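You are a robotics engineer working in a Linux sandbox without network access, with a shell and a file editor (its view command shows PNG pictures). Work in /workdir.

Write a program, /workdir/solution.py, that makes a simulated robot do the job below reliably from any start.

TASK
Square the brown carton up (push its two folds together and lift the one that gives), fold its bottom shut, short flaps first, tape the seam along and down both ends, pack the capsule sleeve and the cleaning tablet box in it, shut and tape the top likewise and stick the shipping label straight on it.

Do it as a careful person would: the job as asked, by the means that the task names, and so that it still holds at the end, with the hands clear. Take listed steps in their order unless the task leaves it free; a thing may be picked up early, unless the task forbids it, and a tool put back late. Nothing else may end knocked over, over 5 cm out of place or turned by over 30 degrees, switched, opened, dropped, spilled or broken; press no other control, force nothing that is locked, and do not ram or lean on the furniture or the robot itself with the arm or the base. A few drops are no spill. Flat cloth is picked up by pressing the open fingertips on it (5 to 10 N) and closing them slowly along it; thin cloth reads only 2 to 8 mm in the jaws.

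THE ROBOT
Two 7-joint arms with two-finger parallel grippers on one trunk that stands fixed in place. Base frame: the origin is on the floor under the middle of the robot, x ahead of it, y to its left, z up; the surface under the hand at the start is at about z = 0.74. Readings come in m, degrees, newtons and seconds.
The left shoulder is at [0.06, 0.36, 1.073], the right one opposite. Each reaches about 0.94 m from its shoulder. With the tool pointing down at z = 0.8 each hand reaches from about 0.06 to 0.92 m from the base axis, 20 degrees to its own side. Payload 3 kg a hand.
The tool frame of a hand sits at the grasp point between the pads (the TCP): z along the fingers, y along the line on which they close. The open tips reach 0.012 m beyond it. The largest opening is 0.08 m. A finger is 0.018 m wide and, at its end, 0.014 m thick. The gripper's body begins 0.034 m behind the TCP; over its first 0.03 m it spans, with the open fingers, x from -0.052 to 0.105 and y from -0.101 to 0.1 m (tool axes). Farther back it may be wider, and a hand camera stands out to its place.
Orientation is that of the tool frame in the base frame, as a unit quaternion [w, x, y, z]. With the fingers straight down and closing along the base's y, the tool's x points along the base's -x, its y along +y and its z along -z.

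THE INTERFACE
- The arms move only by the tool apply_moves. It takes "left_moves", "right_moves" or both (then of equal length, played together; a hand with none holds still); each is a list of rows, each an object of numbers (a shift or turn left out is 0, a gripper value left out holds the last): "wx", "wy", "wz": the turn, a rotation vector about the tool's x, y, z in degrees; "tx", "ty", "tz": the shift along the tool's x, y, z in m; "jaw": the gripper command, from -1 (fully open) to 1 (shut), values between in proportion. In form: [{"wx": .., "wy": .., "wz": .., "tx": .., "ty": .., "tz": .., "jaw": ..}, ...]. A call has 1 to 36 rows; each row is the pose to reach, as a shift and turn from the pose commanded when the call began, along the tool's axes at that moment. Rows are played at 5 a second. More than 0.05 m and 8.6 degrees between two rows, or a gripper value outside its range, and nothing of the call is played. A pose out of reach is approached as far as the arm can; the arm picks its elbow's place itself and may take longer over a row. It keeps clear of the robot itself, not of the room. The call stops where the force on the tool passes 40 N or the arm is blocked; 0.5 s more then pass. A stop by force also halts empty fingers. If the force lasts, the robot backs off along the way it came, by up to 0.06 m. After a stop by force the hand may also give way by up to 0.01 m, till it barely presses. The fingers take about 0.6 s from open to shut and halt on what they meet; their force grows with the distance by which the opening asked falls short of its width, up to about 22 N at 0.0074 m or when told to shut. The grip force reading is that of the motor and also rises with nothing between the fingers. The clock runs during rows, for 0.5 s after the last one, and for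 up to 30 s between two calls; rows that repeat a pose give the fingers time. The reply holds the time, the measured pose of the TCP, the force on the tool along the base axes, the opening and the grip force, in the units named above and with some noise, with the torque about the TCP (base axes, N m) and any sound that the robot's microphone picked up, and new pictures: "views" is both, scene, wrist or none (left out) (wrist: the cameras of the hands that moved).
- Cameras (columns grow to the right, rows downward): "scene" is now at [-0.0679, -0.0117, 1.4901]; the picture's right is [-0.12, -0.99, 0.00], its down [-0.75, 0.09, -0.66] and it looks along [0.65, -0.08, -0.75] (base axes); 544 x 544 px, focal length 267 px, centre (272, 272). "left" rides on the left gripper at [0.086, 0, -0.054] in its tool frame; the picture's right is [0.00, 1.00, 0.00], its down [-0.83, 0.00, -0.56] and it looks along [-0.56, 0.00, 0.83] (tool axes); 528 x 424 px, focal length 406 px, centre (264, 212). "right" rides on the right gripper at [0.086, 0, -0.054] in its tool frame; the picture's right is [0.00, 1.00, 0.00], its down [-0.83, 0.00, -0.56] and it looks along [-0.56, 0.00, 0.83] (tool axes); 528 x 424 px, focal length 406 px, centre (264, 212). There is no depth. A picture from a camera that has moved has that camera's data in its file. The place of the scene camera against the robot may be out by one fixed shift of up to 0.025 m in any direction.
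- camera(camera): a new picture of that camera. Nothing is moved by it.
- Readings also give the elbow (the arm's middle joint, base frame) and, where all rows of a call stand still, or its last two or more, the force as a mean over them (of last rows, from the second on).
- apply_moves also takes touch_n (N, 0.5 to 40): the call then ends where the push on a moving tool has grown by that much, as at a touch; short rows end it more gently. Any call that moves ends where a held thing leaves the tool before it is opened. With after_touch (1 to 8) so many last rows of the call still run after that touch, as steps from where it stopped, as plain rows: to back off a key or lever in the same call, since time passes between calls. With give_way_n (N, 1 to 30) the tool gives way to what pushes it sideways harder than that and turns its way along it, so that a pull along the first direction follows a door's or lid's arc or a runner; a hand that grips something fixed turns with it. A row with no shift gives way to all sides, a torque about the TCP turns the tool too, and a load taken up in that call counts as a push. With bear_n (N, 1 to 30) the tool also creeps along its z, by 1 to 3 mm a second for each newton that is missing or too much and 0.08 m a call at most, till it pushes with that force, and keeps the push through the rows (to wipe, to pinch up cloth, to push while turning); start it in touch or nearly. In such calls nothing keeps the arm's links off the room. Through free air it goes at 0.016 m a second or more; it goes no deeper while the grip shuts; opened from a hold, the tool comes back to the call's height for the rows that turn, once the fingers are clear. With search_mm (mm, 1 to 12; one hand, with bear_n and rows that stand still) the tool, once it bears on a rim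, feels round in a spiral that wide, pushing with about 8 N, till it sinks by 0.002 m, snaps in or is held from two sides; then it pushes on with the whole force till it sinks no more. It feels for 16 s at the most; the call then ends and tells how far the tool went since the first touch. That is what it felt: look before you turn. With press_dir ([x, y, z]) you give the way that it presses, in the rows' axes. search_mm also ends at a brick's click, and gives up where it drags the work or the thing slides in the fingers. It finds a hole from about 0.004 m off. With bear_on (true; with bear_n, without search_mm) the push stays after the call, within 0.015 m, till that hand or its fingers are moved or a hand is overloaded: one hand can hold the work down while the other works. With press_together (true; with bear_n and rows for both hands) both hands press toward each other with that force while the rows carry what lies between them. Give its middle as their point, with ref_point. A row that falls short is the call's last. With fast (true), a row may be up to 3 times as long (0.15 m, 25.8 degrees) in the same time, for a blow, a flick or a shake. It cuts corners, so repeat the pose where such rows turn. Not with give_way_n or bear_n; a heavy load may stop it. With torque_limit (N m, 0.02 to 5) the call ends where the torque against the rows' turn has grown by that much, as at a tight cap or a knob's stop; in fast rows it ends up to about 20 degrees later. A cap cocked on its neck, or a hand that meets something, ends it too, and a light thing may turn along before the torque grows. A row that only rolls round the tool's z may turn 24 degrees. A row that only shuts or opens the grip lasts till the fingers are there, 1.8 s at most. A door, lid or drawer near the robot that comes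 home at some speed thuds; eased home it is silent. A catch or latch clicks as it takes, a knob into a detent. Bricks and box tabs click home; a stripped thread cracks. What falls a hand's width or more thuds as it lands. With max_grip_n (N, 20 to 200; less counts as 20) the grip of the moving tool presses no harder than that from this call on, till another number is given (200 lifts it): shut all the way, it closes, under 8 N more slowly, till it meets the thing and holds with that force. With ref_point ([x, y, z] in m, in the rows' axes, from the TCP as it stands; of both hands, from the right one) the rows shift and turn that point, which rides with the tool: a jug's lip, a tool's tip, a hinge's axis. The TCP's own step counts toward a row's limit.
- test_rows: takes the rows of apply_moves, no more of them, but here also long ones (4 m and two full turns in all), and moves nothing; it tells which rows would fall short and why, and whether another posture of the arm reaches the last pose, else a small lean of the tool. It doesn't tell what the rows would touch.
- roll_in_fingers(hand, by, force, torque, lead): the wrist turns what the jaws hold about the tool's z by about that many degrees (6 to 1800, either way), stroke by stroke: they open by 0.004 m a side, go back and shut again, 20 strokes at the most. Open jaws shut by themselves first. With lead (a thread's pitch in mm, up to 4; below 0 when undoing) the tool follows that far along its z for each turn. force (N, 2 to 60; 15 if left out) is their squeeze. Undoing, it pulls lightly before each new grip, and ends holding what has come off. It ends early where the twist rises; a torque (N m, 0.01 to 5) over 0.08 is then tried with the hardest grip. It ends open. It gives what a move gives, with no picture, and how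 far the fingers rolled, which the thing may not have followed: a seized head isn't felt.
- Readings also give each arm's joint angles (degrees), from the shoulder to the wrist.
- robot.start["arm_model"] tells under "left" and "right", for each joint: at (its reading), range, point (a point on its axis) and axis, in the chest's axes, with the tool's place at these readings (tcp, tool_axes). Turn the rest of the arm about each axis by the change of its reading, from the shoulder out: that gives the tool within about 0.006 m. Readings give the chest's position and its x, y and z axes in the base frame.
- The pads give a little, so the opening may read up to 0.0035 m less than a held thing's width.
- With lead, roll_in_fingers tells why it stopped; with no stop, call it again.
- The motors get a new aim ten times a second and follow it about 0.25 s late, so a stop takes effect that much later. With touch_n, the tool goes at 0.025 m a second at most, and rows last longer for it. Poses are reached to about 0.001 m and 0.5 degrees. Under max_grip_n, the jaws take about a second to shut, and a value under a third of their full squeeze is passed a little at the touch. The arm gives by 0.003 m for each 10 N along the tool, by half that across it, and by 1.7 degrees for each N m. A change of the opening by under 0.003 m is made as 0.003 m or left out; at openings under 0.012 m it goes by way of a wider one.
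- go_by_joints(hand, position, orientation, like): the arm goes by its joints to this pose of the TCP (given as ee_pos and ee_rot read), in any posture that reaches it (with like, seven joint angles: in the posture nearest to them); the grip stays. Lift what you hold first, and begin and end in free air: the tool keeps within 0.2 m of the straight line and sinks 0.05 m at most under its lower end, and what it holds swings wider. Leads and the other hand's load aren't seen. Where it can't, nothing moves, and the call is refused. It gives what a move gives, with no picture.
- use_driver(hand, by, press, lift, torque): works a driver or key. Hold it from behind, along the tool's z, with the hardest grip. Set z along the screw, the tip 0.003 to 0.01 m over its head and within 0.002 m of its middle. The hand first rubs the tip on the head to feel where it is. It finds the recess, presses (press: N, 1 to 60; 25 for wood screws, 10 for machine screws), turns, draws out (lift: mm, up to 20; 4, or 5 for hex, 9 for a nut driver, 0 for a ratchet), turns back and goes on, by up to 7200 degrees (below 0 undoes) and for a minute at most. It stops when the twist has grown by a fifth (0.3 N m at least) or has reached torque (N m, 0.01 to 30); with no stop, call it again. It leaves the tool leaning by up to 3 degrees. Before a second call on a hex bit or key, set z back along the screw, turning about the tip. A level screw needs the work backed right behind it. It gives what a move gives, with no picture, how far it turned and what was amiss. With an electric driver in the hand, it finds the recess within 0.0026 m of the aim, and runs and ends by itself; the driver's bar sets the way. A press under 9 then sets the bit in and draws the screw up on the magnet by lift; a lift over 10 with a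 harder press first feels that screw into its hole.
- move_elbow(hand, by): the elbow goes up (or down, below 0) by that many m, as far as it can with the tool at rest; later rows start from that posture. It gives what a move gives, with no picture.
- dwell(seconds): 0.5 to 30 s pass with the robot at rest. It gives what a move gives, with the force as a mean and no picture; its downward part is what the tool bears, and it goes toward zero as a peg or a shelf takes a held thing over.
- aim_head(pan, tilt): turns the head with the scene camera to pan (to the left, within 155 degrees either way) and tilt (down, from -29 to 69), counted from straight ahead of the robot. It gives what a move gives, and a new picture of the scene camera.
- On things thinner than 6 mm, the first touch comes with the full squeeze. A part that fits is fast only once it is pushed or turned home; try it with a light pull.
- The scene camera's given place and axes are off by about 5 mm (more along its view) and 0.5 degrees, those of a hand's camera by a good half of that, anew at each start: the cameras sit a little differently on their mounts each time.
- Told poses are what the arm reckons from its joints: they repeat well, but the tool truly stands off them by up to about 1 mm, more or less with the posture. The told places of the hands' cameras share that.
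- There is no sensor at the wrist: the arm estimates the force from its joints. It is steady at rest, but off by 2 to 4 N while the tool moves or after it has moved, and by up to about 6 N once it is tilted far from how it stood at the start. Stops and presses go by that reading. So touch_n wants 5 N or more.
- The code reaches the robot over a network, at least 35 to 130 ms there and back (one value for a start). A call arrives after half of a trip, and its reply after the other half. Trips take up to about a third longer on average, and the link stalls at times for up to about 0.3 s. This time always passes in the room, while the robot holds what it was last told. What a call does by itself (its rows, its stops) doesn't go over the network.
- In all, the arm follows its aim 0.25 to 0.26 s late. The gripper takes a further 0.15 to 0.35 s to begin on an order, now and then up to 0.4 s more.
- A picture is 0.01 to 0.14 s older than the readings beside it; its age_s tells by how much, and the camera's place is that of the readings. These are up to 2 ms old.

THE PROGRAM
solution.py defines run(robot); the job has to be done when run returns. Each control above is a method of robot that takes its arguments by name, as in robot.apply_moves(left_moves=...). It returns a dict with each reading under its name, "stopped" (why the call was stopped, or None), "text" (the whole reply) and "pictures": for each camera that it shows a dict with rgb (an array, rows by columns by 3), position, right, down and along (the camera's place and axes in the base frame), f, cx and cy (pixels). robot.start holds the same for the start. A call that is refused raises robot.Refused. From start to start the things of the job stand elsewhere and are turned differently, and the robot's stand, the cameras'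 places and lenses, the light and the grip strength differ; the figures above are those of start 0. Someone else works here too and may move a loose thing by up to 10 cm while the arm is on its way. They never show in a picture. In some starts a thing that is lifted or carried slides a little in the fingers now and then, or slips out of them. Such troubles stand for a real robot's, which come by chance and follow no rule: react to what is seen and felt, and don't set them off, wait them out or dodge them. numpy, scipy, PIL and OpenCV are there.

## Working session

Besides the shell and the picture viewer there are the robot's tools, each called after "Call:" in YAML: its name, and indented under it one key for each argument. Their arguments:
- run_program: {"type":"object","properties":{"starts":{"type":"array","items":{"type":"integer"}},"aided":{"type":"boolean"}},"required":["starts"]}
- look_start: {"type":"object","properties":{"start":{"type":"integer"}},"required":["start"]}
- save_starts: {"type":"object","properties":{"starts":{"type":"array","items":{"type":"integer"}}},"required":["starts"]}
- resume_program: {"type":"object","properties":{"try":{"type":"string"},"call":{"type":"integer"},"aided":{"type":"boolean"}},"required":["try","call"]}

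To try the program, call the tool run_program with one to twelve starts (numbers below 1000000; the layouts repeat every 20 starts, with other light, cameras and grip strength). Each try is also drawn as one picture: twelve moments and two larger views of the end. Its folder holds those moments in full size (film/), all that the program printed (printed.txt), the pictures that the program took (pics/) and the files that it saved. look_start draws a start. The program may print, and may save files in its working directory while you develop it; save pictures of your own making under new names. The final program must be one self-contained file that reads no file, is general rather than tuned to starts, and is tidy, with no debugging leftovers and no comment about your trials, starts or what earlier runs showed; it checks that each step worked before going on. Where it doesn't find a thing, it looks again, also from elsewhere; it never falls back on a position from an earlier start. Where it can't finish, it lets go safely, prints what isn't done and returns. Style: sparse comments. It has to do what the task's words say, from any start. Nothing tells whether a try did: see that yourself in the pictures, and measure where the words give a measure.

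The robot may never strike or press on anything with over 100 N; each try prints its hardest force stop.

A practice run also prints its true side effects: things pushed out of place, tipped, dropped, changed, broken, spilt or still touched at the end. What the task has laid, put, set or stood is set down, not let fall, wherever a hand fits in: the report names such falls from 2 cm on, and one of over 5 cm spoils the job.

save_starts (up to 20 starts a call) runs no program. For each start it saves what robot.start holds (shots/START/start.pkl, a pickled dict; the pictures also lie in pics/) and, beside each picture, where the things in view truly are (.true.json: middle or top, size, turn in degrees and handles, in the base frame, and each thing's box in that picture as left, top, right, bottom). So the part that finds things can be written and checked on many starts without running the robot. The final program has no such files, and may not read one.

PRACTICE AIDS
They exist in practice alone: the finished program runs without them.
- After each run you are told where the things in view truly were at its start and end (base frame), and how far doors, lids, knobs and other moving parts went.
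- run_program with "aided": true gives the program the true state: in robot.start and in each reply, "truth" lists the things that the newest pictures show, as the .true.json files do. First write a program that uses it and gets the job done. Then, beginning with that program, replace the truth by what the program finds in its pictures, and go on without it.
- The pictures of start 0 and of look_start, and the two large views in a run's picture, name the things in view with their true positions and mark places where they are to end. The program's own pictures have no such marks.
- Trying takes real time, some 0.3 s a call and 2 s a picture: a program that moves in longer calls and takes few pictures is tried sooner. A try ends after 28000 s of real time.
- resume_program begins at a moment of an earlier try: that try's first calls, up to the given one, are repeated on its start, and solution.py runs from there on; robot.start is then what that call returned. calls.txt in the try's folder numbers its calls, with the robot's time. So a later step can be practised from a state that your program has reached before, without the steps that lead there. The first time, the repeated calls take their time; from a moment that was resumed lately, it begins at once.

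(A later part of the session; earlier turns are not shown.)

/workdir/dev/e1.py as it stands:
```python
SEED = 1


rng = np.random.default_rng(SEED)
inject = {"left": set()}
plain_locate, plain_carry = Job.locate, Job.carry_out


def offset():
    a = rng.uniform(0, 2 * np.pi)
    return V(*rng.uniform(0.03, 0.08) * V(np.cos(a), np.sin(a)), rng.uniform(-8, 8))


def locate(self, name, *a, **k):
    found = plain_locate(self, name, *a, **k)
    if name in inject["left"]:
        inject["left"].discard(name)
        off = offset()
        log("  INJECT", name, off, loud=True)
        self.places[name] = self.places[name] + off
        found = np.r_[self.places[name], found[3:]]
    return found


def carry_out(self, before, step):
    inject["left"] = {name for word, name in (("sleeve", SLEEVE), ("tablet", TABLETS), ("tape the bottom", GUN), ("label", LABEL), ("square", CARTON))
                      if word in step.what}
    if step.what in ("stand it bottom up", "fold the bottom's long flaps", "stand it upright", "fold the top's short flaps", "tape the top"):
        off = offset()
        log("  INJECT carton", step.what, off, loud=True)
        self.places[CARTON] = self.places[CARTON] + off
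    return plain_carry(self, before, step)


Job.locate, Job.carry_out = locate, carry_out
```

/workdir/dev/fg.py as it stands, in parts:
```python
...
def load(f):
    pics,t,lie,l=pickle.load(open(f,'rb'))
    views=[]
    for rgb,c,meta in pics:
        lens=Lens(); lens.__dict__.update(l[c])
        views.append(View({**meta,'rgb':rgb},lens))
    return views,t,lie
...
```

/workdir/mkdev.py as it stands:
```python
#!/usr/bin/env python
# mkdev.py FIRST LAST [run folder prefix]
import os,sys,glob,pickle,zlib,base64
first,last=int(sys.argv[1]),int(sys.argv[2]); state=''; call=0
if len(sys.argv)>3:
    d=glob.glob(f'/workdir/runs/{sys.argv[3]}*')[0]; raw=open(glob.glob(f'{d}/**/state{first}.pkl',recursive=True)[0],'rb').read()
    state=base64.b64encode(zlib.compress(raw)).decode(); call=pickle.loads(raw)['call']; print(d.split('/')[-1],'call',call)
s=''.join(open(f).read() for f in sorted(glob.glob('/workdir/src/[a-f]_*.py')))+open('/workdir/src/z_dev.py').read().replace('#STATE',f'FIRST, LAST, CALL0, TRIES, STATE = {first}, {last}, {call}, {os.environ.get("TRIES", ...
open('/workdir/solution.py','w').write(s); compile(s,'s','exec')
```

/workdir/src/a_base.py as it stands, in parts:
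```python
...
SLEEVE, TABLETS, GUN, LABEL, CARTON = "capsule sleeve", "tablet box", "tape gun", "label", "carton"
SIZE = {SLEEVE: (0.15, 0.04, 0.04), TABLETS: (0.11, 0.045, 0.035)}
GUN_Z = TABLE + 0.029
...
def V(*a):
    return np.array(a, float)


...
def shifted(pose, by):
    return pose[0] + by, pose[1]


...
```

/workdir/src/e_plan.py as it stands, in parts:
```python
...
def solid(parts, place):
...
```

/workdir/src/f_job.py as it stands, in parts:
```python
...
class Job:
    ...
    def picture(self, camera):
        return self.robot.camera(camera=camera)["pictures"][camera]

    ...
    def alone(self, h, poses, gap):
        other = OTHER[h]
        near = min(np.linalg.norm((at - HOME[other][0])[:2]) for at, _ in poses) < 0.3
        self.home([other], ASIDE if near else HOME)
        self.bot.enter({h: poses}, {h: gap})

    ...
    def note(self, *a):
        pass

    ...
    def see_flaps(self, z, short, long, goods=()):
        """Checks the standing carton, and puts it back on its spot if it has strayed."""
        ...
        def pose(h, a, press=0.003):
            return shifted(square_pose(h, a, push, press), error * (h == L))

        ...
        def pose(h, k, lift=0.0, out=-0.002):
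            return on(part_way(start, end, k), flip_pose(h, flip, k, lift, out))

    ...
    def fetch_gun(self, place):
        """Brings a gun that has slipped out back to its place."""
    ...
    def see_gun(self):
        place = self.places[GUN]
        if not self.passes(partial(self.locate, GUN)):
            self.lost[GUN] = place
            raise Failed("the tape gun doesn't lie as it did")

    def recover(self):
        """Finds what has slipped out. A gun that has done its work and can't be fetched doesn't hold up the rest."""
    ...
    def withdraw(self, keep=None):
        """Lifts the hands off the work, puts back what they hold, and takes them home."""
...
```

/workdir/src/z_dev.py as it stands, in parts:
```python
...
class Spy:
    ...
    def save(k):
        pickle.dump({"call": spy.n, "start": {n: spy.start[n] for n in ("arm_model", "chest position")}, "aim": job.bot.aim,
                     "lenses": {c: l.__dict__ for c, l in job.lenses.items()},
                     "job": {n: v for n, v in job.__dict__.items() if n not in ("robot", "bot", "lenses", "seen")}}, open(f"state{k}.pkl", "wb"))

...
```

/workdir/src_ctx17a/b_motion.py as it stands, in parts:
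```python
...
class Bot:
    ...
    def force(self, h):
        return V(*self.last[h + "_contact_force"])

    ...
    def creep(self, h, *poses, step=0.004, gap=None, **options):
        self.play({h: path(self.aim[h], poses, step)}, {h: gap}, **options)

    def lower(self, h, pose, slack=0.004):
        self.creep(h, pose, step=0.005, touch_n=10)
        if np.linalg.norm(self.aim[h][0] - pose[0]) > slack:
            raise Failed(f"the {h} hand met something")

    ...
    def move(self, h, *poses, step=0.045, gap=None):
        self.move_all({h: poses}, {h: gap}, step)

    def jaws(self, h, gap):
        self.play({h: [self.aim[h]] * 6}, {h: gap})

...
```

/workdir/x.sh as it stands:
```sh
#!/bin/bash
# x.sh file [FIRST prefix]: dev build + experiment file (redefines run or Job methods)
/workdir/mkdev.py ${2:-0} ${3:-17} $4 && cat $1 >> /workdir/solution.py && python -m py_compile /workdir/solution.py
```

Call:
resume_program:
  try: "145_start4002"
  call: 326
  aided: true

```text
start 4002: the program ran to its end; ended at 1148 s after 135 calls; force stops 0; side effects: capsule sleeve was let fall 2 cm into its place; cleaning tablet box was let fall 2 cm into its place; picture: runs/146_start4002/film.png
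truly, at the start (base frame, m): capsule sleeve middle [0.585, -0.047, 0.76], turned -64.0 degrees; brown carton inside top [0.354, -0.203, 0.813], turned -83.0 degrees; cleaning tablet box middle [0.607, -0.3, 0.757], turned 63.0 degrees; shipping label middle [0.427, 0.176, 0.815], turned -120.0 degrees; red tape gun middle [0.455, -0.5, 0.769], turned -1.0 degrees; label feeder middle [0.449, 0.163, 0.777], turned -120.0 degrees; long dark post middle [0.565, 0.305, 0.832], turned -90.0 degrees; brown carton right top flap middle [0.501, -0.357, 0.744], turned to -0.0 degrees (shut 90.0, open 0.0); brown carton back top flap middle [0.501, -0.326, 0.751], turned to 0.0 degrees (shut 90.0, open 0.0); brown carton back wall middle [0.416, -0.337, 0.751], turned to 178.0 degrees (shut 90.0, open 0.0); long dark post middle [0.565, 0.355, 0.832], turned -90.0 degrees; brown carton back bottom flap middle [0.33, -0.347, 0.751], turned to 0.0 degrees (shut 90.0, open 0.0); folded orange t-shirt middle [0.471, -0.735, 0.791], turned -90.0 degrees; brass thumb nut middle [0.485, 0.31, 0.75], turned -90.0 degrees; folded orange t-shirt middle [0.472, -0.74, 0.771], turned -89.0 degrees; short pale post middle [0.565, 0.405, 0.818], turned -90.0 degrees
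truly, at the end (base frame, m): brown carton middle [0.529, -0.156, 0.792], turned -87.0 degrees; shipping label middle [0.484, -0.154, 0.845], turned 4.0 degrees; long dark post middle [0.565, 0.355, 0.832], turned -90.0 degrees; long dark post middle [0.565, 0.305, 0.832], turned -90.0 degrees; red tape gun middle [0.455, -0.499, 0.769], turned -1.0 degrees; short pale post middle [0.565, 0.405, 0.818], turned -90.0 degrees; pale shelf middle [0.37, 0.42, 0.745], turned -90.0 degrees; short pale post middle [0.565, 0.455, 0.818], turned -90.0 degrees; brass thumb nut middle [0.485, 0.365, 0.75], turned -90.0 degrees; brown carton right top flap middle [0.46, -0.226, 0.839], turned to 90.0 degrees (shut 90.0, open 0.0); brass thumb nut middle [0.485, 0.31, 0.75], turned -90.0 degrees; brown carton right wall middle [0.462, -0.262, 0.792], turned to 89.8 degrees (shut 90.0, open 0.0); label feeder middle [0.449, 0.163, 0.777], turned -120.0 degrees; post rack middle [0.565, 0.38, 0.758], turned -90.0 degrees; small carafe middle [0.395, 0.565, 0.774], turned -90.0 degrees; brown carton back top flap middle [0.421, -0.162, 0.843], turned to 90.3 degrees (shut 90.0, open 0.0)
truly, parts that move: brown carton right top flap turns from 90 (shut) to 0 (open) degrees: -0 at the start, -0.7 to 135.6 on the way, 90 at the end; brown carton back top flap turns from 90 (shut) to 0 (open) degrees: 0 at the start, -111.3 to 90.3 on the way, 90.3 at the end; brown carton back wall turns from 90 (shut) to 0 (open) degrees: 178 at the start, 47.4 to 178 on the way, 90.2 at the end; brown carton back bottom flap turns from 90 (shut) to 0 (open) degrees: 0 at the start, 0 to 90.3 on the way, 90 at the end; brown carton front top flap turns from 90 (shut) to 0 (open) degrees: 0 at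 the start, -111.8 to 90.3 on the way, 90.3 at the end; brown carton left top flap turns from 90 (shut) to 0 (open) degrees: 0 at the start, 0 to 134.5 on the way, 90 at the end; brown carton left wall turns from 90 (shut) to 0 (open) degrees: 2 at the start, 2 to 132.6 on the way, 89.8 at the end; brown carton front bottom flap turns from 90 (shut) to 0 (open) degrees: 0 at the start, 0 to 90.4 on the way, 90 at the end
14 tape the top t0 c326
  car 0.458 -0.160 [3.5] m0.87 err 0 0 0.7 bb90 bt90 bw90 lb90 lt90 lw90
  fallen 345 0.457 -0.271 98 z0.870 p-24 r-82 m0.90 4 | true 0.457 -0.260 -80 z0.873 tilt 90
  fallen 362 0.456 -0.262 -81 z0.874 p27 r-87 m0.83 4 | true 0.457 -0.260 -80 z0.873 tilt 90
  MOVED gun calls 368 369 t926 [ 0.469 -0.336  0.817] [ 0.412 -0.346  0.814] tcp 0.05>0.04
  MOVED gun calls 369 370 t928 [ 0.412 -0.346  0.814] [ 0.392 -0.337  0.791] tcp 0.04>0.06
  MOVED gun calls 370 371 t930 [ 0.392 -0.337  0.791] [ 0.38  -0.361  0.769] tcp 0.06>0.11
  fallen 387 0.298 -0.310 -42 z0.770 p1 r2 m0.94 4 | true None
  fallen 397 0.298 -0.311 -42 z0.769 p1 r3 m0.91 3 | true 0.299 -0.311 -42 z0.769 tilt 0
  ! 399 stopped in row 17 (right hand): the force on the tool changed by as much as was asked; the commanded
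  MOVED gun calls 399 400 t1004 [ 0.38  -0.361  0.769] [ 0.455 -0.499  0.769] tcp 0.05>0.05
  fallen 415 0.360 -0.515 0 z0.769 p1 r3 m0.92 4 | true 0.361 -0.515 -1 z0.769 tilt 0
  car 0.458 -0.160 [ 2.8 90.  90. ] m0.96 err 0 0 -0.1 bb90 bt90 bw90 lb90 lt90 lw90
  tails [0.562 0.482]
15 stick the label on t1056 c423
  lab 0.426 0.177 [-29.9] m0.94 err -1 1 0.1 
  peel right 25 58
  confirm lab [ 0 -2 0] 0.9444
  lab 0.483 -0.152 [93.8] m0.99 err -1 2 -0.2 
END 16
```

```bash
cd /workdir; cat > dev/tour.py <<'E'


def tour(self, z):
    """practice only: lay the gun at awkward places, then fetch it"""
    global on_its_plate, rightings
    self.see_gun()
    home, plain, lifts = self.places[GUN].copy(), on_its_plate, rightings
    for x, y, yaw, roll in TOUR:
        log("PLACE", x, y, yaw, roll, "c%d" % self.robot.n)
        self.quiet = True
        try:
            if roll:
                room = self.room(LABEL, *SIZE, extra=[solid(self.shapes[CARTON], self.places[CARTON])])
                lie = V(*self.places[GUN], GUN_Z, 0, 180)
                self.right_gun(*next(w for a in (40, -40, 80, -80) for w in lifts(lie, home + V(0, 0.03, a), room, self.edge, self.bot.arms[R])))
                on_its_plate = lambda lie: plain(lie + V(0, 0, 0, 0, 0, 180))
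                rightings = lambda lie, *a: lifts(lie + V(0, 0, 0, 0, 0, 180), *a)
            self.fetch_gun(V(x, y, yaw))
        except (Failed, self.robot.Refused) as e:
            log("  placing:", e)
            self.withdraw()
        on_its_plate, rightings, self.quiet = plain, lifts, False
        self.lost[GUN], t0 = home, self.robot.t
        log("FETCH c%d" % self.robot.n)
        for attempt in range(2):
            try:
                self.recover()
                break
            except (Failed, self.robot.Refused) as e:
                log("  FAILED", e)
                self.note("trouble")
                self.withdraw()
        else:
            return
        log("  fetched in %.0f s" % (self.robot.t - t0))
    self.see_flaps(z, 85, 50)


_slide, _right, _note, _log = Job.slide_gun, Job.right_gun, Job.note, log


def slide_gun(self, h, poses):
    log("  slide", h, poses[1][0][:2], poses[-1][0][:2], "lean %.0f" % np.degrees(np.arccos(-poses[0][1][2, 2])))
    _slide(self, h, poses)


def right_gun(self, rise, carry, lay):
    log("  right by %.0f" % sum(np.degrees(Rotation.from_matrix(b[1] @ a[1].T).as_rotvec()[2]) for a, b in zip(carry, carry[1:-1])))
    _right(self, rise, carry, lay)


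def log(*a, loud=False):
    if "MOVED gun" not in " ".join(map(str, a[:2])) and "as much as was asked" not in str(a) and "righting" not in str(a):
        _log(*a, loud=loud)


Job.slide_gun, Job.right_gun, Job.tape, Job.see_tape = slide_gun, right_gun, tour, lambda self, z: None
E
(cat dev/tour.py; echo "TOUR = [(0.39,-0.44,-144,0),(0.25,-0.5,10,0),(0.58,-0.02,56,0)]") > dev/e1.py; ./x.sh dev/e1.py 14 15 136_start615
```

```text
136_start615 call 278
```

Call:
resume_program:
  try: "136_start615"
  call: 278
  aided: true

```text
start 615: the program ran to its end; ended at 2170 s after 480 calls; force stops 2, the hardest at 60 N; side effects: tee pile was pushed out of place; picture: runs/147_start615/film.png
truly, at the start (base frame, m): capsule sleeve middle [0.592, -0.025, 0.76], turned -98.0 degrees; brown carton inside top [0.351, -0.081, 0.813], turned -100.0 degrees; cleaning tablet box middle [0.608, -0.246, 0.757], turned 132.0 degrees; shipping label middle [0.494, 0.165, 0.815], turned -65.0 degrees; label feeder middle [0.518, 0.176, 0.777], turned -65.0 degrees; red tape gun middle [0.436, -0.408, 0.769], turned 2.0 degrees; long dark post middle [0.565, 0.405, 0.832], turned -90.0 degrees; brown carton back top flap middle [0.455, -0.242, 0.751], turned to 0.0 degrees (shut 90.0, open 0.0); long dark post middle [0.565, 0.455, 0.832], turned -90.0 degrees; leaflet middle [0.79, -0.16, 0.873], turned -87.0 degrees; brown carton back wall middle [0.37, -0.227, 0.751], turned to 178.0 degrees (shut 90.0, open 0.0); brass thumb nut middle [0.485, 0.41, 0.75], turned -90.0 degrees; brown carton left top flap middle [0.481, -0.074, 0.748], turned to 0.0 degrees (shut 90.0, open 0.0); short pale post middle [0.565, 0.505, 0.818], turned -90.0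 degrees; post rack middle [0.565, 0.48, 0.758], turned -90.0 degrees; brown carton back bottom flap middle [0.285, -0.212, 0.751], turned to 0.0 degrees (shut 90.0, open 0.0)
truly, at the end (base frame, m): brown carton middle [0.588, -0.052, 0.792], turned -39.0 degrees; capsule sleeve middle [0.561, -0.085, 0.767], turned 139.0 degrees; brown carton inside top [0.544, -0.108, 0.748], turned -39.0 degrees; cleaning tablet box middle [0.514, -0.116, 0.765], turned 140.0 degrees; shipping label middle [0.494, 0.165, 0.815], turned -65.0 degrees; brown carton back top flap middle [0.514, -0.145, 0.869], turned to 42.7 degrees (shut 90.0, open 0.0); brown carton right top flap middle [0.595, -0.149, 0.842], turned to 86.0 degrees (shut 90.0, open 0.0); brown carton front top flap middle [0.573, -0.07, 0.869], turned to 42.6 degrees (shut 90.0, open 0.0); brown carton left top flap middle [0.492, -0.066, 0.842], turned to 86.0 degrees (shut 90.0, open 0.0); brown carton right wall middle [0.623, -0.172, 0.792], turned to 89.8 degrees (shut 90.0, open 0.0); brown carton left wall middle [0.464, -0.044, 0.792], turned to 89.8 degrees (shut 90.0, open 0.0); brown carton back wall middle [0.499, -0.164, 0.792], turned to 90.2 degrees (shut 90.0, open 0.0); brown carton right bottom flap middle [0.595, -0.149, 0.745], turned to 89.7 degrees (shut 90.0, open 0.0); leaflet middle [0.82, -0.149, 0.873], turned -80.0 degrees; brown carton left bottom flap middle [0.492, -0.066, 0.745], turned to 89.7 degrees (shut 90.0, open 0.0); brown carton back bottom flap middle [0.521, -0.136, 0.742], turned to 90.0 degrees (shut 90.0, open 0.0)
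truly, parts that move: brown carton back top flap turns from 90 (shut) to 0 (open) degrees: 0 at the start, -111.4 to 87.9 on the way, 42.7 at the end; brown carton back wall turns from 90 (shut) to 0 (open) degrees: 178 at the start, 47.3 to 178 on the way, 90.2 at the end; brown carton left top flap turns from 90 (shut) to 0 (open) degrees: 0 at the start, 0 to 135.9 on the way, 86 at the end; brown carton back bottom flap turns from 90 (shut) to 0 (open) degrees: 0 at the start, 0 to 90.3 on the way, 90 at the end; brown carton left wall turns from 90 (shut) to 0 (open) degrees: 2 at the start, 2 to 132.7 on the way, 89.8 at the end; brown carton front bottom flap turns from 90 (shut) to 0 (open) degrees: 0 at the start, 0 to 90.4 on the way, 90 at the end; brown carton left bottom flap turns from 90 (shut) to 0 (open) degrees: 0 at the start, 0 to 148.4 on the way, 89.7 at the end; brown carton front top flap turns from 90 (shut) to 0 (open) degrees: 42.7 at the start, 42.6 to 42.7 on the way, 42.6 at the end
 0.609 -0.398] lean 0
  fallen 576 0.479 -0.424 1 z0.769 p1 r2 m0.92 4 | true 0.479 -0.426 1 z0.769 tilt 0
  fetched in 78 s
PLACE 0.58 -0.02 56 0 c576
  car 0.545 -0.110 [51.2] m0.86 err 2 -2 -0.1 bb90 bt43 bw90 lb90 lt86 lw90
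  fallen 594 0.480 -0.425 2 z0.769 p1 r3 m0.93 4 | true 0.479 -0.426 1 z0.769 tilt 0
  slide right [ 0.607 -0.397] [ 0.595 -0.366] lean 0
  fallen 614 0.477 -0.307 -37 z0.770 p1 r0 m0.93 4 | true 0.477 -0.310 -37 z0.769 tilt 0
  slide right [ 0.594 -0.365] [ 0.534 -0.365] lean 0
  fallen 632 0.420 -0.307 -37 z0.770 p2 r2 m0.92 4 | true 0.419 -0.308 -38 z0.769 tilt 0
  slide right [ 0.537 -0.364] [ 0.597 -0.364] lean 0
  fallen 647 0.480 -0.306 -38 z0.770 p1 r0 m0.94 4 | true 0.480 -0.308 -38 z0.769 tilt 0
  slide right [ 0.596 -0.365] [ 0.536 -0.365] lean 0
  fallen 665 0.423 -0.304 -38 z0.770 p2 r2 m0.94 4 | true 0.422 -0.306 -39 z0.769 tilt 0
  slide right [ 0.538 -0.365] [ 0.598 -0.365] lean 0
  fallen 680 0.482 -0.305 -39 z0.770 p2 r2 m0.94 4 | true 0.481 -0.307 -39 z0.769 tilt 0
  slide right [ 0.597 -0.367] [ 0.537 -0.367] lean 0
  fallen 698 0.423 -0.305 -39 z0.770 p1 r0 m0.94 4 | true 0.423 -0.307 -39 z0.769 tilt 0
  slide right [ 0.538 -0.367] [ 0.598 -0.367] lean 0
  placing: the tape gun isn't back in its place
FETCH c704
  car 0.546 -0.110 [51.2] m0.86 err 2 -2 -0.2 bb90 bt43 bw90 lb90 lt86 lw90
  fallen 718 0.483 -0.305 -39 z0.770 p1 r0 m0.94 4 | true 0.482 -0.307 -39 z0.769 tilt 0
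  slide right [ 0.597 -0.367] [ 0.609 -0.398] lean 0
  fallen 733 0.482 -0.423 0 z0.769 p1 r2 m0.92 4 | true 0.482 -0.425 0 z0.769 tilt 0
  fetched in 75 s
  car 0.546 -0.110 [51.9 85.  50. ] m0.86 err 2 -2 0.5 bb90 bt43 bw90 lb90 lt86 lw90
  ! refused go_by_joints right it found no way there; nothing moved
  ! 740 right hand out of reach, approached as far as the arm can: row 29 (row 29: the arm is stretched; short by 0.01 m and 2.0 degrees)
Trouble in the step 'tape the top': the right arm fell short
  TROUBLE c740 ['tour', 'see_flaps', 'flip', 'enter', 'turn_joints', 'move', 'move_all', 'play']
[(array([ 0.409, -0.016,  1.03 ]), [10.2, -12.4, 39.1, 142.3, 164.3, 15.9, 27.0]), (array([ 0.679, -0.267,  1.038]), [-3.0, 66.0, -1.3, 26.0, 39.9, 136.9, 49.2])]
  car 0.545 -0.110 [51.2 85.  50. ] m0.86 err 2 -2 -0.2 bt43 bw90 lt86 lw90
  ! refused go_by_joints right it found no way there; nothing moved
  ! 756 right hand out of reach, approached as far as the arm can: row 20 (row 20: the arm is stretched; short by 0.033 m and 7.0 degrees)
END 15
```

```bash
cd /workdir && cp final_v4.py /tmp/keep_v4.py; head -75 runs/147_start615/log.txt | cut -c1-210; ls runs/147_start615/film
```

```text
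14 tape the top t0 c278
  J 280 l 59 6 -6 113 18 66 41 > -2 -42 2 158 2 64 -2 low 1.04 lamp 0.07
  tap 0.482 -0.426 [1.7] m0.89 err -0 1 -0.3 
PLACE 0.39 -0.44 -144 0 c283
  J 286 l -2 -42 2 158 2 64 -2 > 39 -22 -6 142 12 69 24 low 1.04 lamp 0.13
  car 0.427 -0.159 [0.2] m0.89 err 1 -2 0.2 bb90 bt43 bw90 lb90 lt86 lw90
  J 290 l 47 6 6 113 17 66 42 > -2 -42 2 158 2 64 -2 low 1.04 lamp 0.07
  J 295 r -14 -51 0 163 0 68 -14 > -23 -21 -6 142 -3 59 -97 low 1.05 lamp 0.95
  J 299 r -23 -21 -6 142 -3 59 -97 > 8 -30 3 150 2 60 80 low 1.05 lamp 0.95
  J 303 r 8 -30 3 150 2 60 80 > -4 -17 -4 139 -1 58 -187 low 1.05 lamp 0.95
  fallen 305 0.483 -0.427 2 z0.769 p1 r2 m0.91 4 | true 0.482 -0.427 2 z0.769 tilt 0
  right by -146
  J 316 r -49 -20 40 141 15 55 -56 > -7 -27 -1 147 -1 59 -8 low 1.02 lamp 0.95
  J 325 r 2 -17 8 138 3 58 78 > -3 -17 -5 139 -1 58 -187 low 1.05 lamp 0.95
  fallen 327 0.462 -0.427 -164 z0.759 p-8 r87 m0.78 4 | true None
  J 331 r -23 -32 -13 151 -8 61 -101 > 8 -47 3 161 2 66 79 low 1.05 lamp 0.95
  J 335 r 8 -47 3 161 2 66 79 > -4 -17 -6 138 -2 58 -189 low 1.05 lamp 0.95
  fallen 337 0.462 -0.429 -164 z0.759 p-6 r90 m0.86 3 | true 0.463 -0.429 -164 z0.758 tilt 90
  J 345 r 22 -45 6 167 -37 76 -153 > -29 -31 -9 150 -5 61 -103 low 0.99 lamp 0.23
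  J 349 r -28 -31 -9 150 -5 61 -103 > 6 -47 5 161 4 66 78 low 1.05 lamp 0.95
  J 353 r 6 -47 5 161 4 66 78 > -4 -16 -6 138 -2 58 -190 low 1.05 lamp 0.95
  fallen 355 0.460 -0.388 -164 z0.762 p-4 r-180 m0.88 3 | true None
  slide right [ 0.325 -0.4  ] [ 0.445 -0.4  ] lean 15
  ! 357 stopped in row 17 (right hand): the force on the tool passed its limit at 40 N (the readings are fro
  J 365 r -21 -29 -8 150 -4 59 -95 > 10 -37 3 155 2 62 82 low 1.04 lamp 0.95
  J 369 r 11 -36 5 154 4 62 84 > 1 -18 -6 139 -2 58 -184 low 1.05 lamp 0.95
  fallen 371 0.579 -0.386 -164 z0.762 p-2 r177 m0.90 4 | true 0.577 -0.387 -164 z0.761 tilt 176
  right by -160
  J 381 r -53 -21 44 141 18 56 -57 > -7 -27 -2 147 -1 59 -8 low 1.02 lamp 0.95
  J 390 r 2 -17 8 138 2 58 78 > -4 -17 -4 139 -1 58 -186 low 1.05 lamp 0.95
  fallen 392 0.468 -0.440 -144 z0.770 p0 r-3 m0.94 4 | true None
  J 398 r -13 -28 -25 146 -13 60 -99 > 2 -44 2 160 2 64 73 low 1.05 lamp 0.95
  J 402 r 2 -44 2 160 2 65 73 > -5 -15 -9 137 -3 58 -193 low 1.05 lamp 0.95
  fallen 404 0.468 -0.441 -144 z0.770 p1 r0 m0.92 4 | true 0.468 -0.442 -144 z0.769 tilt 0
  right by -0
  J 415 r -30 -22 22 147 10 54 -52 > -9 -32 -1 152 0 61 -9 low 1.02 lamp 0.95
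  J 423 r -3 -14 13 135 4 58 77 > -4 -17 -4 139 -1 58 -187 low 1.05 lamp 0.95
  fallen 425 0.433 -0.443 -144 z0.770 p0 r-2 m0.95 4 | true None
  J 429 r -27 -31 -16 150 -9 60 -106 > 0 -53 4 164 4 69 72 low 1.05 lamp 0.95
  J 433 r 0 -53 4 164 4 69 72 > -8 -15 -7 137 -2 58 -194 low 1.05 lamp 0.95
  fallen 435 0.433 -0.444 -144 z0.769 p0 r0 m0.91 3 | true 0.433 -0.445 -144 z0.769 tilt 0
  slide right [ 0.341 -0.535] [ 0.297 -0.53 ] lean 15
  J 438 r -7 -15 -8 137 -2 58 -193 > -28 -27 -6 150 2 71 19 low 1.02 lamp 0.95
  J 444 r -30 -35 -8 156 0 72 19 > -43 -34 -15 152 -9 61 -121 low 1.01 lamp 0.95
  fallen 448 0.391 -0.440 -144 z0.768 p-0 r-2 m0.76 2 | true 0.390 -0.441 -144 z0.769 tilt 0
FETCH c448
  J 451 l -2 -42 2 158 2 64 -2 > 39 -22 -6 142 12 68 24 low 1.05 lamp 0.13
  car 0.427 -0.159 [0.2] m0.89 err 1 -3 0.2 bb90 bt43 bw90 lb90 lt86 lw90
  J 455 l 46 6 7 113 16 66 42 > -2 -42 2 158 2 64 -2 low 1.04 lamp 0.07
  J 460 r -31 -34 -7 153 -5 61 -104 > 7 -50 5 163 4 67 79 low 1.05 lamp 0.95
  J 464 r 7 -50 5 163 4 67 79 > -4 -16 -6 138 -2 58 -189 low 1.05 lamp 0.95
  fallen 466 0.391 -0.440 -144 z0.770 p0 r0 m0.92 3 | true None
  slide right [ 0.298 -0.53 ] [ 0.442 -0.389] lean 15
  J 469 r -3 -17 -7 138 -2 58 -188 > -30 -35 -8 156 0 73 18 low 1.02 lamp 0.95
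  ! 471 stopped in row 17 (right hand): the force on the tool passed its limit at 60 N (the readings are fro
  J 477 r 1 -64 -8 169 -7 75 -1 > -21 -31 -6 150 -3 60 -95 low 1.04 lamp 0.95
  J 481 r -21 -31 -6 150 -3 60 -95 > 13 -37 0 155 0 62 84 low 1.05 lamp 0.95
  J 485 r 15 -35 4 154 2 61 87 > 2 -18 -5 139 -2 58 -182 low 1.05 lamp 0.17
  fallen 487 0.568 -0.377 177 z0.770 p1 r0 m0.91 4 | true 0.567 -0.378 177 z0.769 tilt 0
  right by -175
  MOVED carton calls 491 492 t1313 [ 0.498 -0.156  0.792] [ 0.588 -0.052  0.792] tcp 0.34>0.49
  MOVED cap calls 491 492 t1313 [ 0.455 -0.155  0.767] [ 0.561 -0.085  0.767] tcp 0.35>0.49
  MOVED tab calls 491 492 t1313 [ 0.402 -0.138  0.765] [ 0.514 -0.116  0.765] tcp 0.36>0.49
  J 502 r -17 -10 -8 132 -2 59 -94 > 7 -18 3 139 1 58 79 low 1.05 lamp 0.95
  J 506 r 7 -18 3 139 1 58 79 > -2 -17 -6 139 -2 58 -187 low 1.05 lamp 0.95
  fallen 508 0.496 -0.424 2 z0.769 p0 r0 m0.92 4 | true 0.496 -0.426 2 z0.769 tilt 0
  fetched in 160 s
PLACE 0.25 -0.5 10 0 c508
  J 511 l -2 -42 2 158 2 64 -2 > 39 -22 -6 142 12 69 24 low 1.04 lamp 0.13
  car 0.548 -0.110 [51.3] m0.79 err 4 -2 -0.0 bb90 bt43 bw90 lb90 lt86 lw90
  car 0.546 -0.110 [51.3] m0.87 err 3 -3 -0.0 bb90 bt43 bw90 lb90 lt86 lw90
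  J 522 r -7 -20 -20 140 -8 59 -92 > 8 -27 3 147 2 59 80 low 1.05 lamp 0.95
  J 526 r 8 -26 3 147 2 59 80 > -3 -17 -5 139 -2 58 -187 low 1.05 lamp 0.95
  fallen 528 0.496 -0.425 2 z0.769 p1 r2 m0.91 4 | true 0.496 -0.426 2 z0.769 tilt 0
  slide right [ 0.623 -0.395] [ 0.372 -0.454] lean 0
00_0s.png
01_63s.png
02_111s.png
03_176s.png
04_329s.png
05_516s.png
06_806s.png
07_1052s.png
08_1306s.png
09_1530s.png
10_1914s.png
11_2170s.png
```

View /workdir/runs/147_start615/film.png

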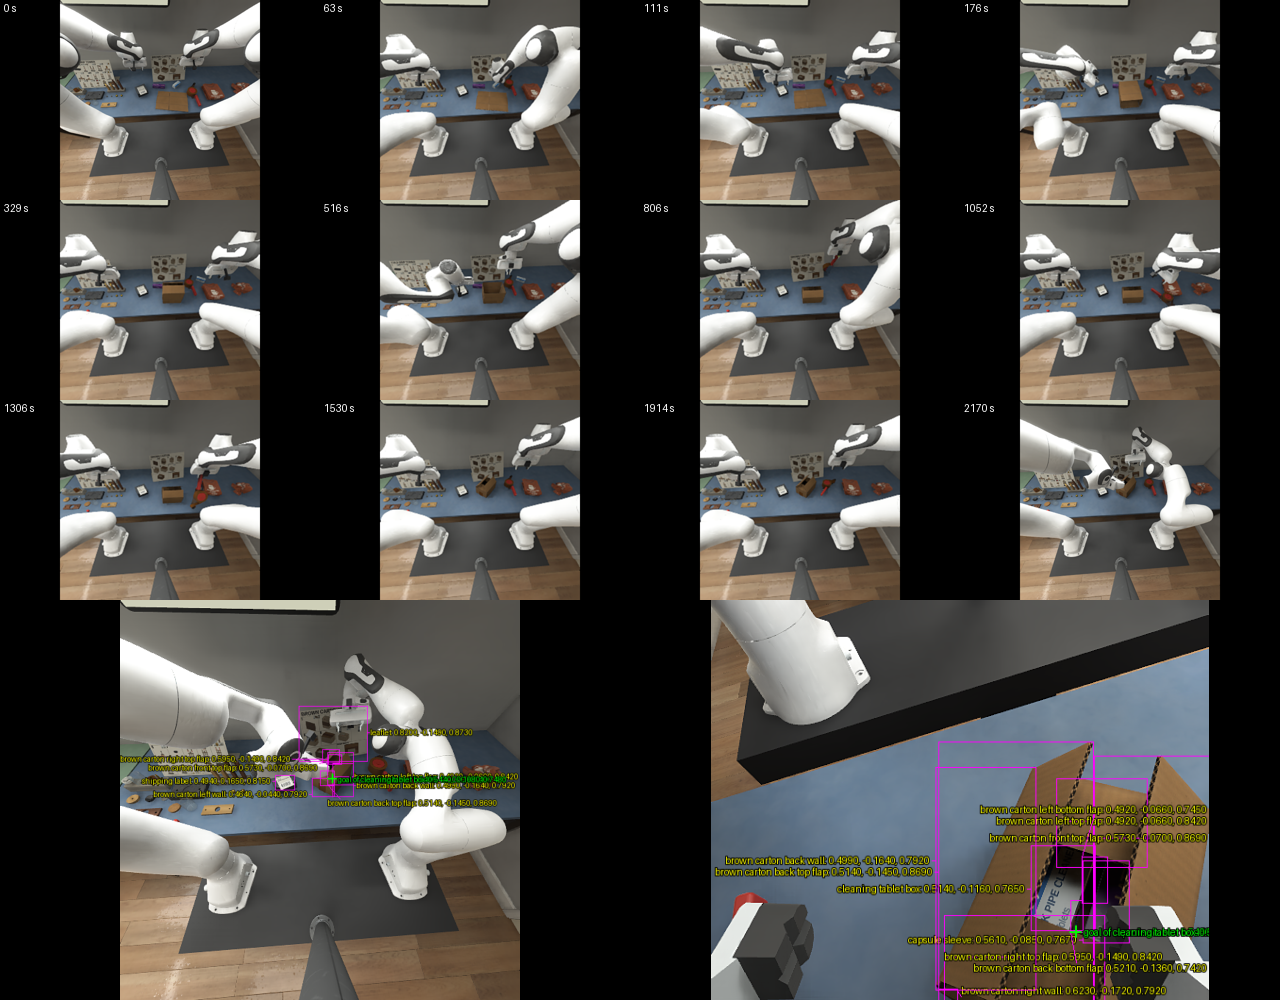

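```bash
cd /workdir && python - <<'E'
import pickle
s=pickle.load(open('runs/147_start615/state14.pkl','rb')); print(s['job']['places'], s['job']['lost'])
s['call']=473; s['aim']=None; s['job']['lost']={'tape gun':s['job']['places']['tape gun'].copy()}
import numpy as np
s['job']['places']['tape gun']=np.array([0.45,-0.39,0])
pickle.dump(s,open('runs/147_start615/state14.pkl','wb'))
E
cat > dev/slant.py <<'E'


def right_gun(self, rise, carry, lay):
    bot = self.bot
    self.alone(R, [shifted(rise[0], 0.06 * Z), *rise, *carry, *lay], 0.056)
    bot.lower(R, rise[0])
    bot.jaws(R, 0.0)
    log("grip", bot.last["right_finger_force"], "route", [p[0][:2].round(2).tolist() for p in carry[::4]])
    for poses in (rise[:3], rise[3:5], rise[5:7], rise[7:], carry[:1], carry[1:4], carry[4:8], carry[8:], lay[:1], lay[1:4], lay[4:]):
        bot.creep(R, *poses, step=0.02)
        self.picture("scene")
        t = self.robot.T.get("red tape gun")
        d = t and V(*t["centre"]) - t["handles"][0]
        log("  hand", bot.pose(R)[0], "gun", t and ("pitch %.0f head %.0f" % (np.degrees(np.arctan2(-d[2], np.hypot(*d[:2]))), np.degrees(np.arctan2(d[1], d[0]))), t["tilt"] if "tilt" in t else ""), bot.force(R).round())
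    bot.jaws(R, 0.045)
    bot.move(R, shifted(bot.aim[R], 0.06 * Z))
    raise SystemExit


Job.right_gun = right_gun
_run = run


def run(robot):
    with contextlib.suppress(SystemExit):
        _run(robot)
E
./x.sh dev/slant.py 14 15 147_start615; sed -n 468,476p runs/147_start615/calls.txt
```

```text
{'carton': array([ 0.4275 , -0.15875,  0.25   ]), 'tape gun': array([ 0.48025   , -0.42614551,  1.8125    ]), 'label': array([ 0.49532296,  0.16326566, 24.25      ]), 'capsule sleeve': array([ 0.42425, -0.163  ,  0.15625]), 'tablet box': array([ 0.42375, -0.1535 ,  0.90625])} {}
147_start615 call 473
468 1238.2 s apply_moves
469 1243.8 s go_by_joints
470 1245.6 s apply_moves
471 1249.6 s apply_moves
472 1257.2 s apply_moves
473 1258.6 s apply_moves
474 1263.0 s apply_moves
475 1263.0 s camera
476 1264.3 s apply_moves
```

Call:
resume_program:
  try: "147_start615"
  call: 473
  aided: true

```text
start 615: the program ran to its end; ended at 1370 s after 62 calls; force stops 1, the hardest at 59 N; side effects: cleaning tablet box was let fall 2 cm into its place; picture: runs/148_start615/film.png
truly, at the start (base frame, m): capsule sleeve middle [0.592, -0.025, 0.76], turned -98.0 degrees; brown carton inside top [0.351, -0.081, 0.813], turned -100.0 degrees; cleaning tablet box middle [0.608, -0.246, 0.757], turned 132.0 degrees; shipping label middle [0.494, 0.165, 0.815], turned -65.0 degrees; label feeder middle [0.518, 0.176, 0.777], turned -65.0 degrees; red tape gun middle [0.436, -0.408, 0.769], turned 2.0 degrees; long dark post middle [0.565, 0.405, 0.832], turned -90.0 degrees; brown carton back top flap middle [0.455, -0.242, 0.751], turned to 0.0 degrees (shut 90.0, open 0.0); long dark post middle [0.565, 0.455, 0.832], turned -90.0 degrees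; leaflet middle [0.79, -0.16, 0.873], turned -87.0 degrees; brown carton back wall middle [0.37, -0.227, 0.751], turned to 178.0 degrees (shut 90.0, open 0.0); brass thumb nut middle [0.485, 0.41, 0.75], turned -90.0 degrees; brown carton left top flap middle [0.481, -0.074, 0.748], turned to 0.0 degrees (shut 90.0, open 0.0); short pale post middle [0.565, 0.505, 0.818], turned -90.0 degrees; post rack middle [0.565, 0.48, 0.758], turned -90.0 degrees; brown carton back bottom flap middle [0.285, -0.212, 0.751], turned to 0.0 degrees (shut 90.0, open 0.0)
truly, at the end (base frame, m): brown carton middle [0.498, -0.156, 0.792], turned -90.0 degrees; capsule sleeve middle [0.455, -0.155, 0.767], turned 88.0 degrees; shipping label middle [0.494, 0.165, 0.815], turned -65.0 degrees; red tape gun middle [0.58, -0.406, 0.769], turned 2.0 degrees; brown carton right top flap middle [0.426, -0.223, 0.842], turned to 86.0 degrees (shut 90.0, open 0.0); folded orange t-shirt middle [0.478, -0.634, 0.791], turned -89.0 degrees; folded orange t-shirt middle [0.477, -0.642, 0.771], turned -88.0 degrees; folded orange t-shirt middle [0.475, -0.636, 0.75], turned -91.0 degrees; brown carton front top flap middle [0.474, -0.156, 0.869], turned to 42.7 degrees (shut 90.0, open 0.0); brown carton back top flap middle [0.378, -0.156, 0.869], turned to 42.7 degrees (shut 90.0, open 0.0); brown carton front bottom flap middle [0.462, -0.156, 0.742], turned to 90.1 degrees (shut 90.0, open 0.0); brown carton back wall middle [0.354, -0.156, 0.792], turned to 90.2 degrees (shut 90.0, open 0.0); long dark post middle [0.565, 0.405, 0.832], turned -90.0 degrees; long dark post middle [0.565, 0.455, 0.832], turned -90.0 degrees; brass thumb nut middle [0.485, 0.41, 0.75], turned -90.0 degrees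; brown carton left top flap middle [0.426, -0.09, 0.842], turned to 86.0 degrees (shut 90.0, open 0.0)
truly, parts that move: brown carton back top flap turns from 90 (shut) to 0 (open) degrees: 0 at the start, 0 to 42.7 on the way, 42.7 at the end; brown carton back wall turns from 90 (shut) to 0 (open) degrees: 178 at the start, 90.2 to 178 on the way, 90.2 at the end; brown carton left top flap turns from 90 (shut) to 0 (open) degrees: 0 at the start, 0 to 86 on the way, 86 at the end; brown carton back bottom flap turns from 90 (shut) to 0 (open) degrees: 0 at the start, 0 to 0 on the way, 0 at the end; brown carton front top flap turns from 90 (shut) to 0 (open) degrees: 42.7 at the start, 42.7 to 42.7 on the way, 42.7 at the end; brown carton right top flap turns from 90 (shut) to 0 (open) degrees: 86 at the start, 86 to 86 on the way, 86 at the end; brown carton left wall turns from 90 (shut) to 0 (open) degrees: 89.8 at the start, 89.8 to 89.8 on the way, 89.8 at the end; brown carton right wall turns from 90 (shut) to 0 (open) degrees: 89.8 at the start, 89.8 to 89.8 on the way, 89.8 at the end
14 tape the top t0 c473
  car 0.427 -0.159 [0.2] m0.89 err 1 -2 0.2 bt43 bw90 lt86 lw90
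  fallen 495 0.629 -0.475 -173 z0.763 p-3 r-180 m0.83 4 | true 0.628 -0.476 -174 z0.761 tilt 176
  fallen 505 0.630 -0.475 -173 z0.763 p-4 r-178 m0.88 4 | true 0.628 -0.476 -174 z0.761 tilt 176
grip 36.9 route [[0.38, -0.47], [0.54, -0.44], [0.6, -0.43], [0.63, -0.42]]
  MOVED gun calls 511 512 t1345 [ 0.533 -0.468  0.767] [ 0.526 -0.462  0.829] tcp 0.13>0.13
  hand [ 0.642 -0.465  0.89 ] gun ('pitch 26 head 175', 153) [-2.  2. -4.]
  MOVED gun calls 513 514 t1347 [ 0.526 -0.462  0.829] [ 0.489 -0.458  0.882] tcp 0.13>0.13
  hand [ 0.565 -0.465  0.99 ] gun ('pitch 53 head 170', 126) [-1.  2. -5.]
  MOVED gun calls 515 516 t1350 [ 0.49  -0.458  0.882] [ 0.385 -0.463  0.925] tcp 0.13>0.13
  hand [ 0.45  -0.471  1.039] gun ('pitch 57 head 168', 121) [-0.  2. -4.]
  MOVED gun calls 517 518 t1351 [ 0.384 -0.463  0.925] [ 0.325 -0.465  0.925] tcp 0.13>0.13
  hand [ 0.385 -0.475  1.042] gun ('pitch 60 head 165', 118) [ 1.  1. -4.]
  MOVED gun calls 519 520 t1352 [ 0.325 -0.465  0.925] [ 0.326 -0.464  0.968] tcp 0.13>0.13
  hand [ 0.385 -0.474  1.085] gun ('pitch 61 head 165', 117) [-4.  0. -5.]
  MOVED gun calls 521 522 t1354 [ 0.326 -0.464  0.968] [ 0.482 -0.435  0.967] tcp 0.13>0.13
  hand [ 0.541 -0.444  1.085] gun ('pitch 61 head 164', 117) [-3.  3. -4.]
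  MOVED gun calls 523 524 t1356 [ 0.482 -0.434  0.967] [ 0.549 -0.464  0.968] tcp 0.13>0.13
  hand [ 0.6   -0.434  1.086] gun ('pitch 61 head -155', 117) [-4.  3. -5.]
  MOVED gun calls 525 526 t1360 [ 0.549 -0.463  0.968] [ 0.65  -0.404  0.955] tcp 0.13>0.13
  hand [ 0.63  -0.421  1.085] gun ('pitch 77 head 55', 83) [-2.  3. -6.]
  MOVED gun calls 527 528 t1361 [ 0.65  -0.404  0.955] [ 0.655 -0.405  0.893] tcp 0.13>0.13
  hand [ 0.631 -0.422  1.022] gun ('pitch 77 head 51', 81) [-4.  1. 10.]
  MOVED gun calls 529 530 t1364 [ 0.655 -0.405  0.893] [ 0.609 -0.406  0.859] tcp 0.13>0.13
  hand [ 0.51  -0.425  0.945] gun ('pitch 41 head 15', 42) [-2.  1.  1.]
  MOVED gun calls 531 532 t1366 [ 0.609 -0.406  0.859] [ 0.579 -0.406  0.769] tcp 0.13>0.14
  hand [ 0.445 -0.427  0.77 ] gun ('pitch -0 head 13', 0) [-2.  1.  2.]
```

```bash
cd /workdir; python - <<'E'
from PIL import Image
import glob
fs=sorted(glob.glob('runs/147_start615/film/*.png'))
ims=[Image.open(fs[i]).convert('RGB') for i in (4,7,8,9)]; print(ims[0].size)
w,h=ims[0].size; box=(int(w*.4),int(h*.28),w,int(h*.6))
m=Image.new('RGB',(1280,680))
for k,im in enumerate(ims): m.paste(im.crop(box).resize((640,340),Image.LANCZOS),(k%2*640,k//2*340))
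m.save('/tmp/m.png')
E
```

```text
(640, 400)
```

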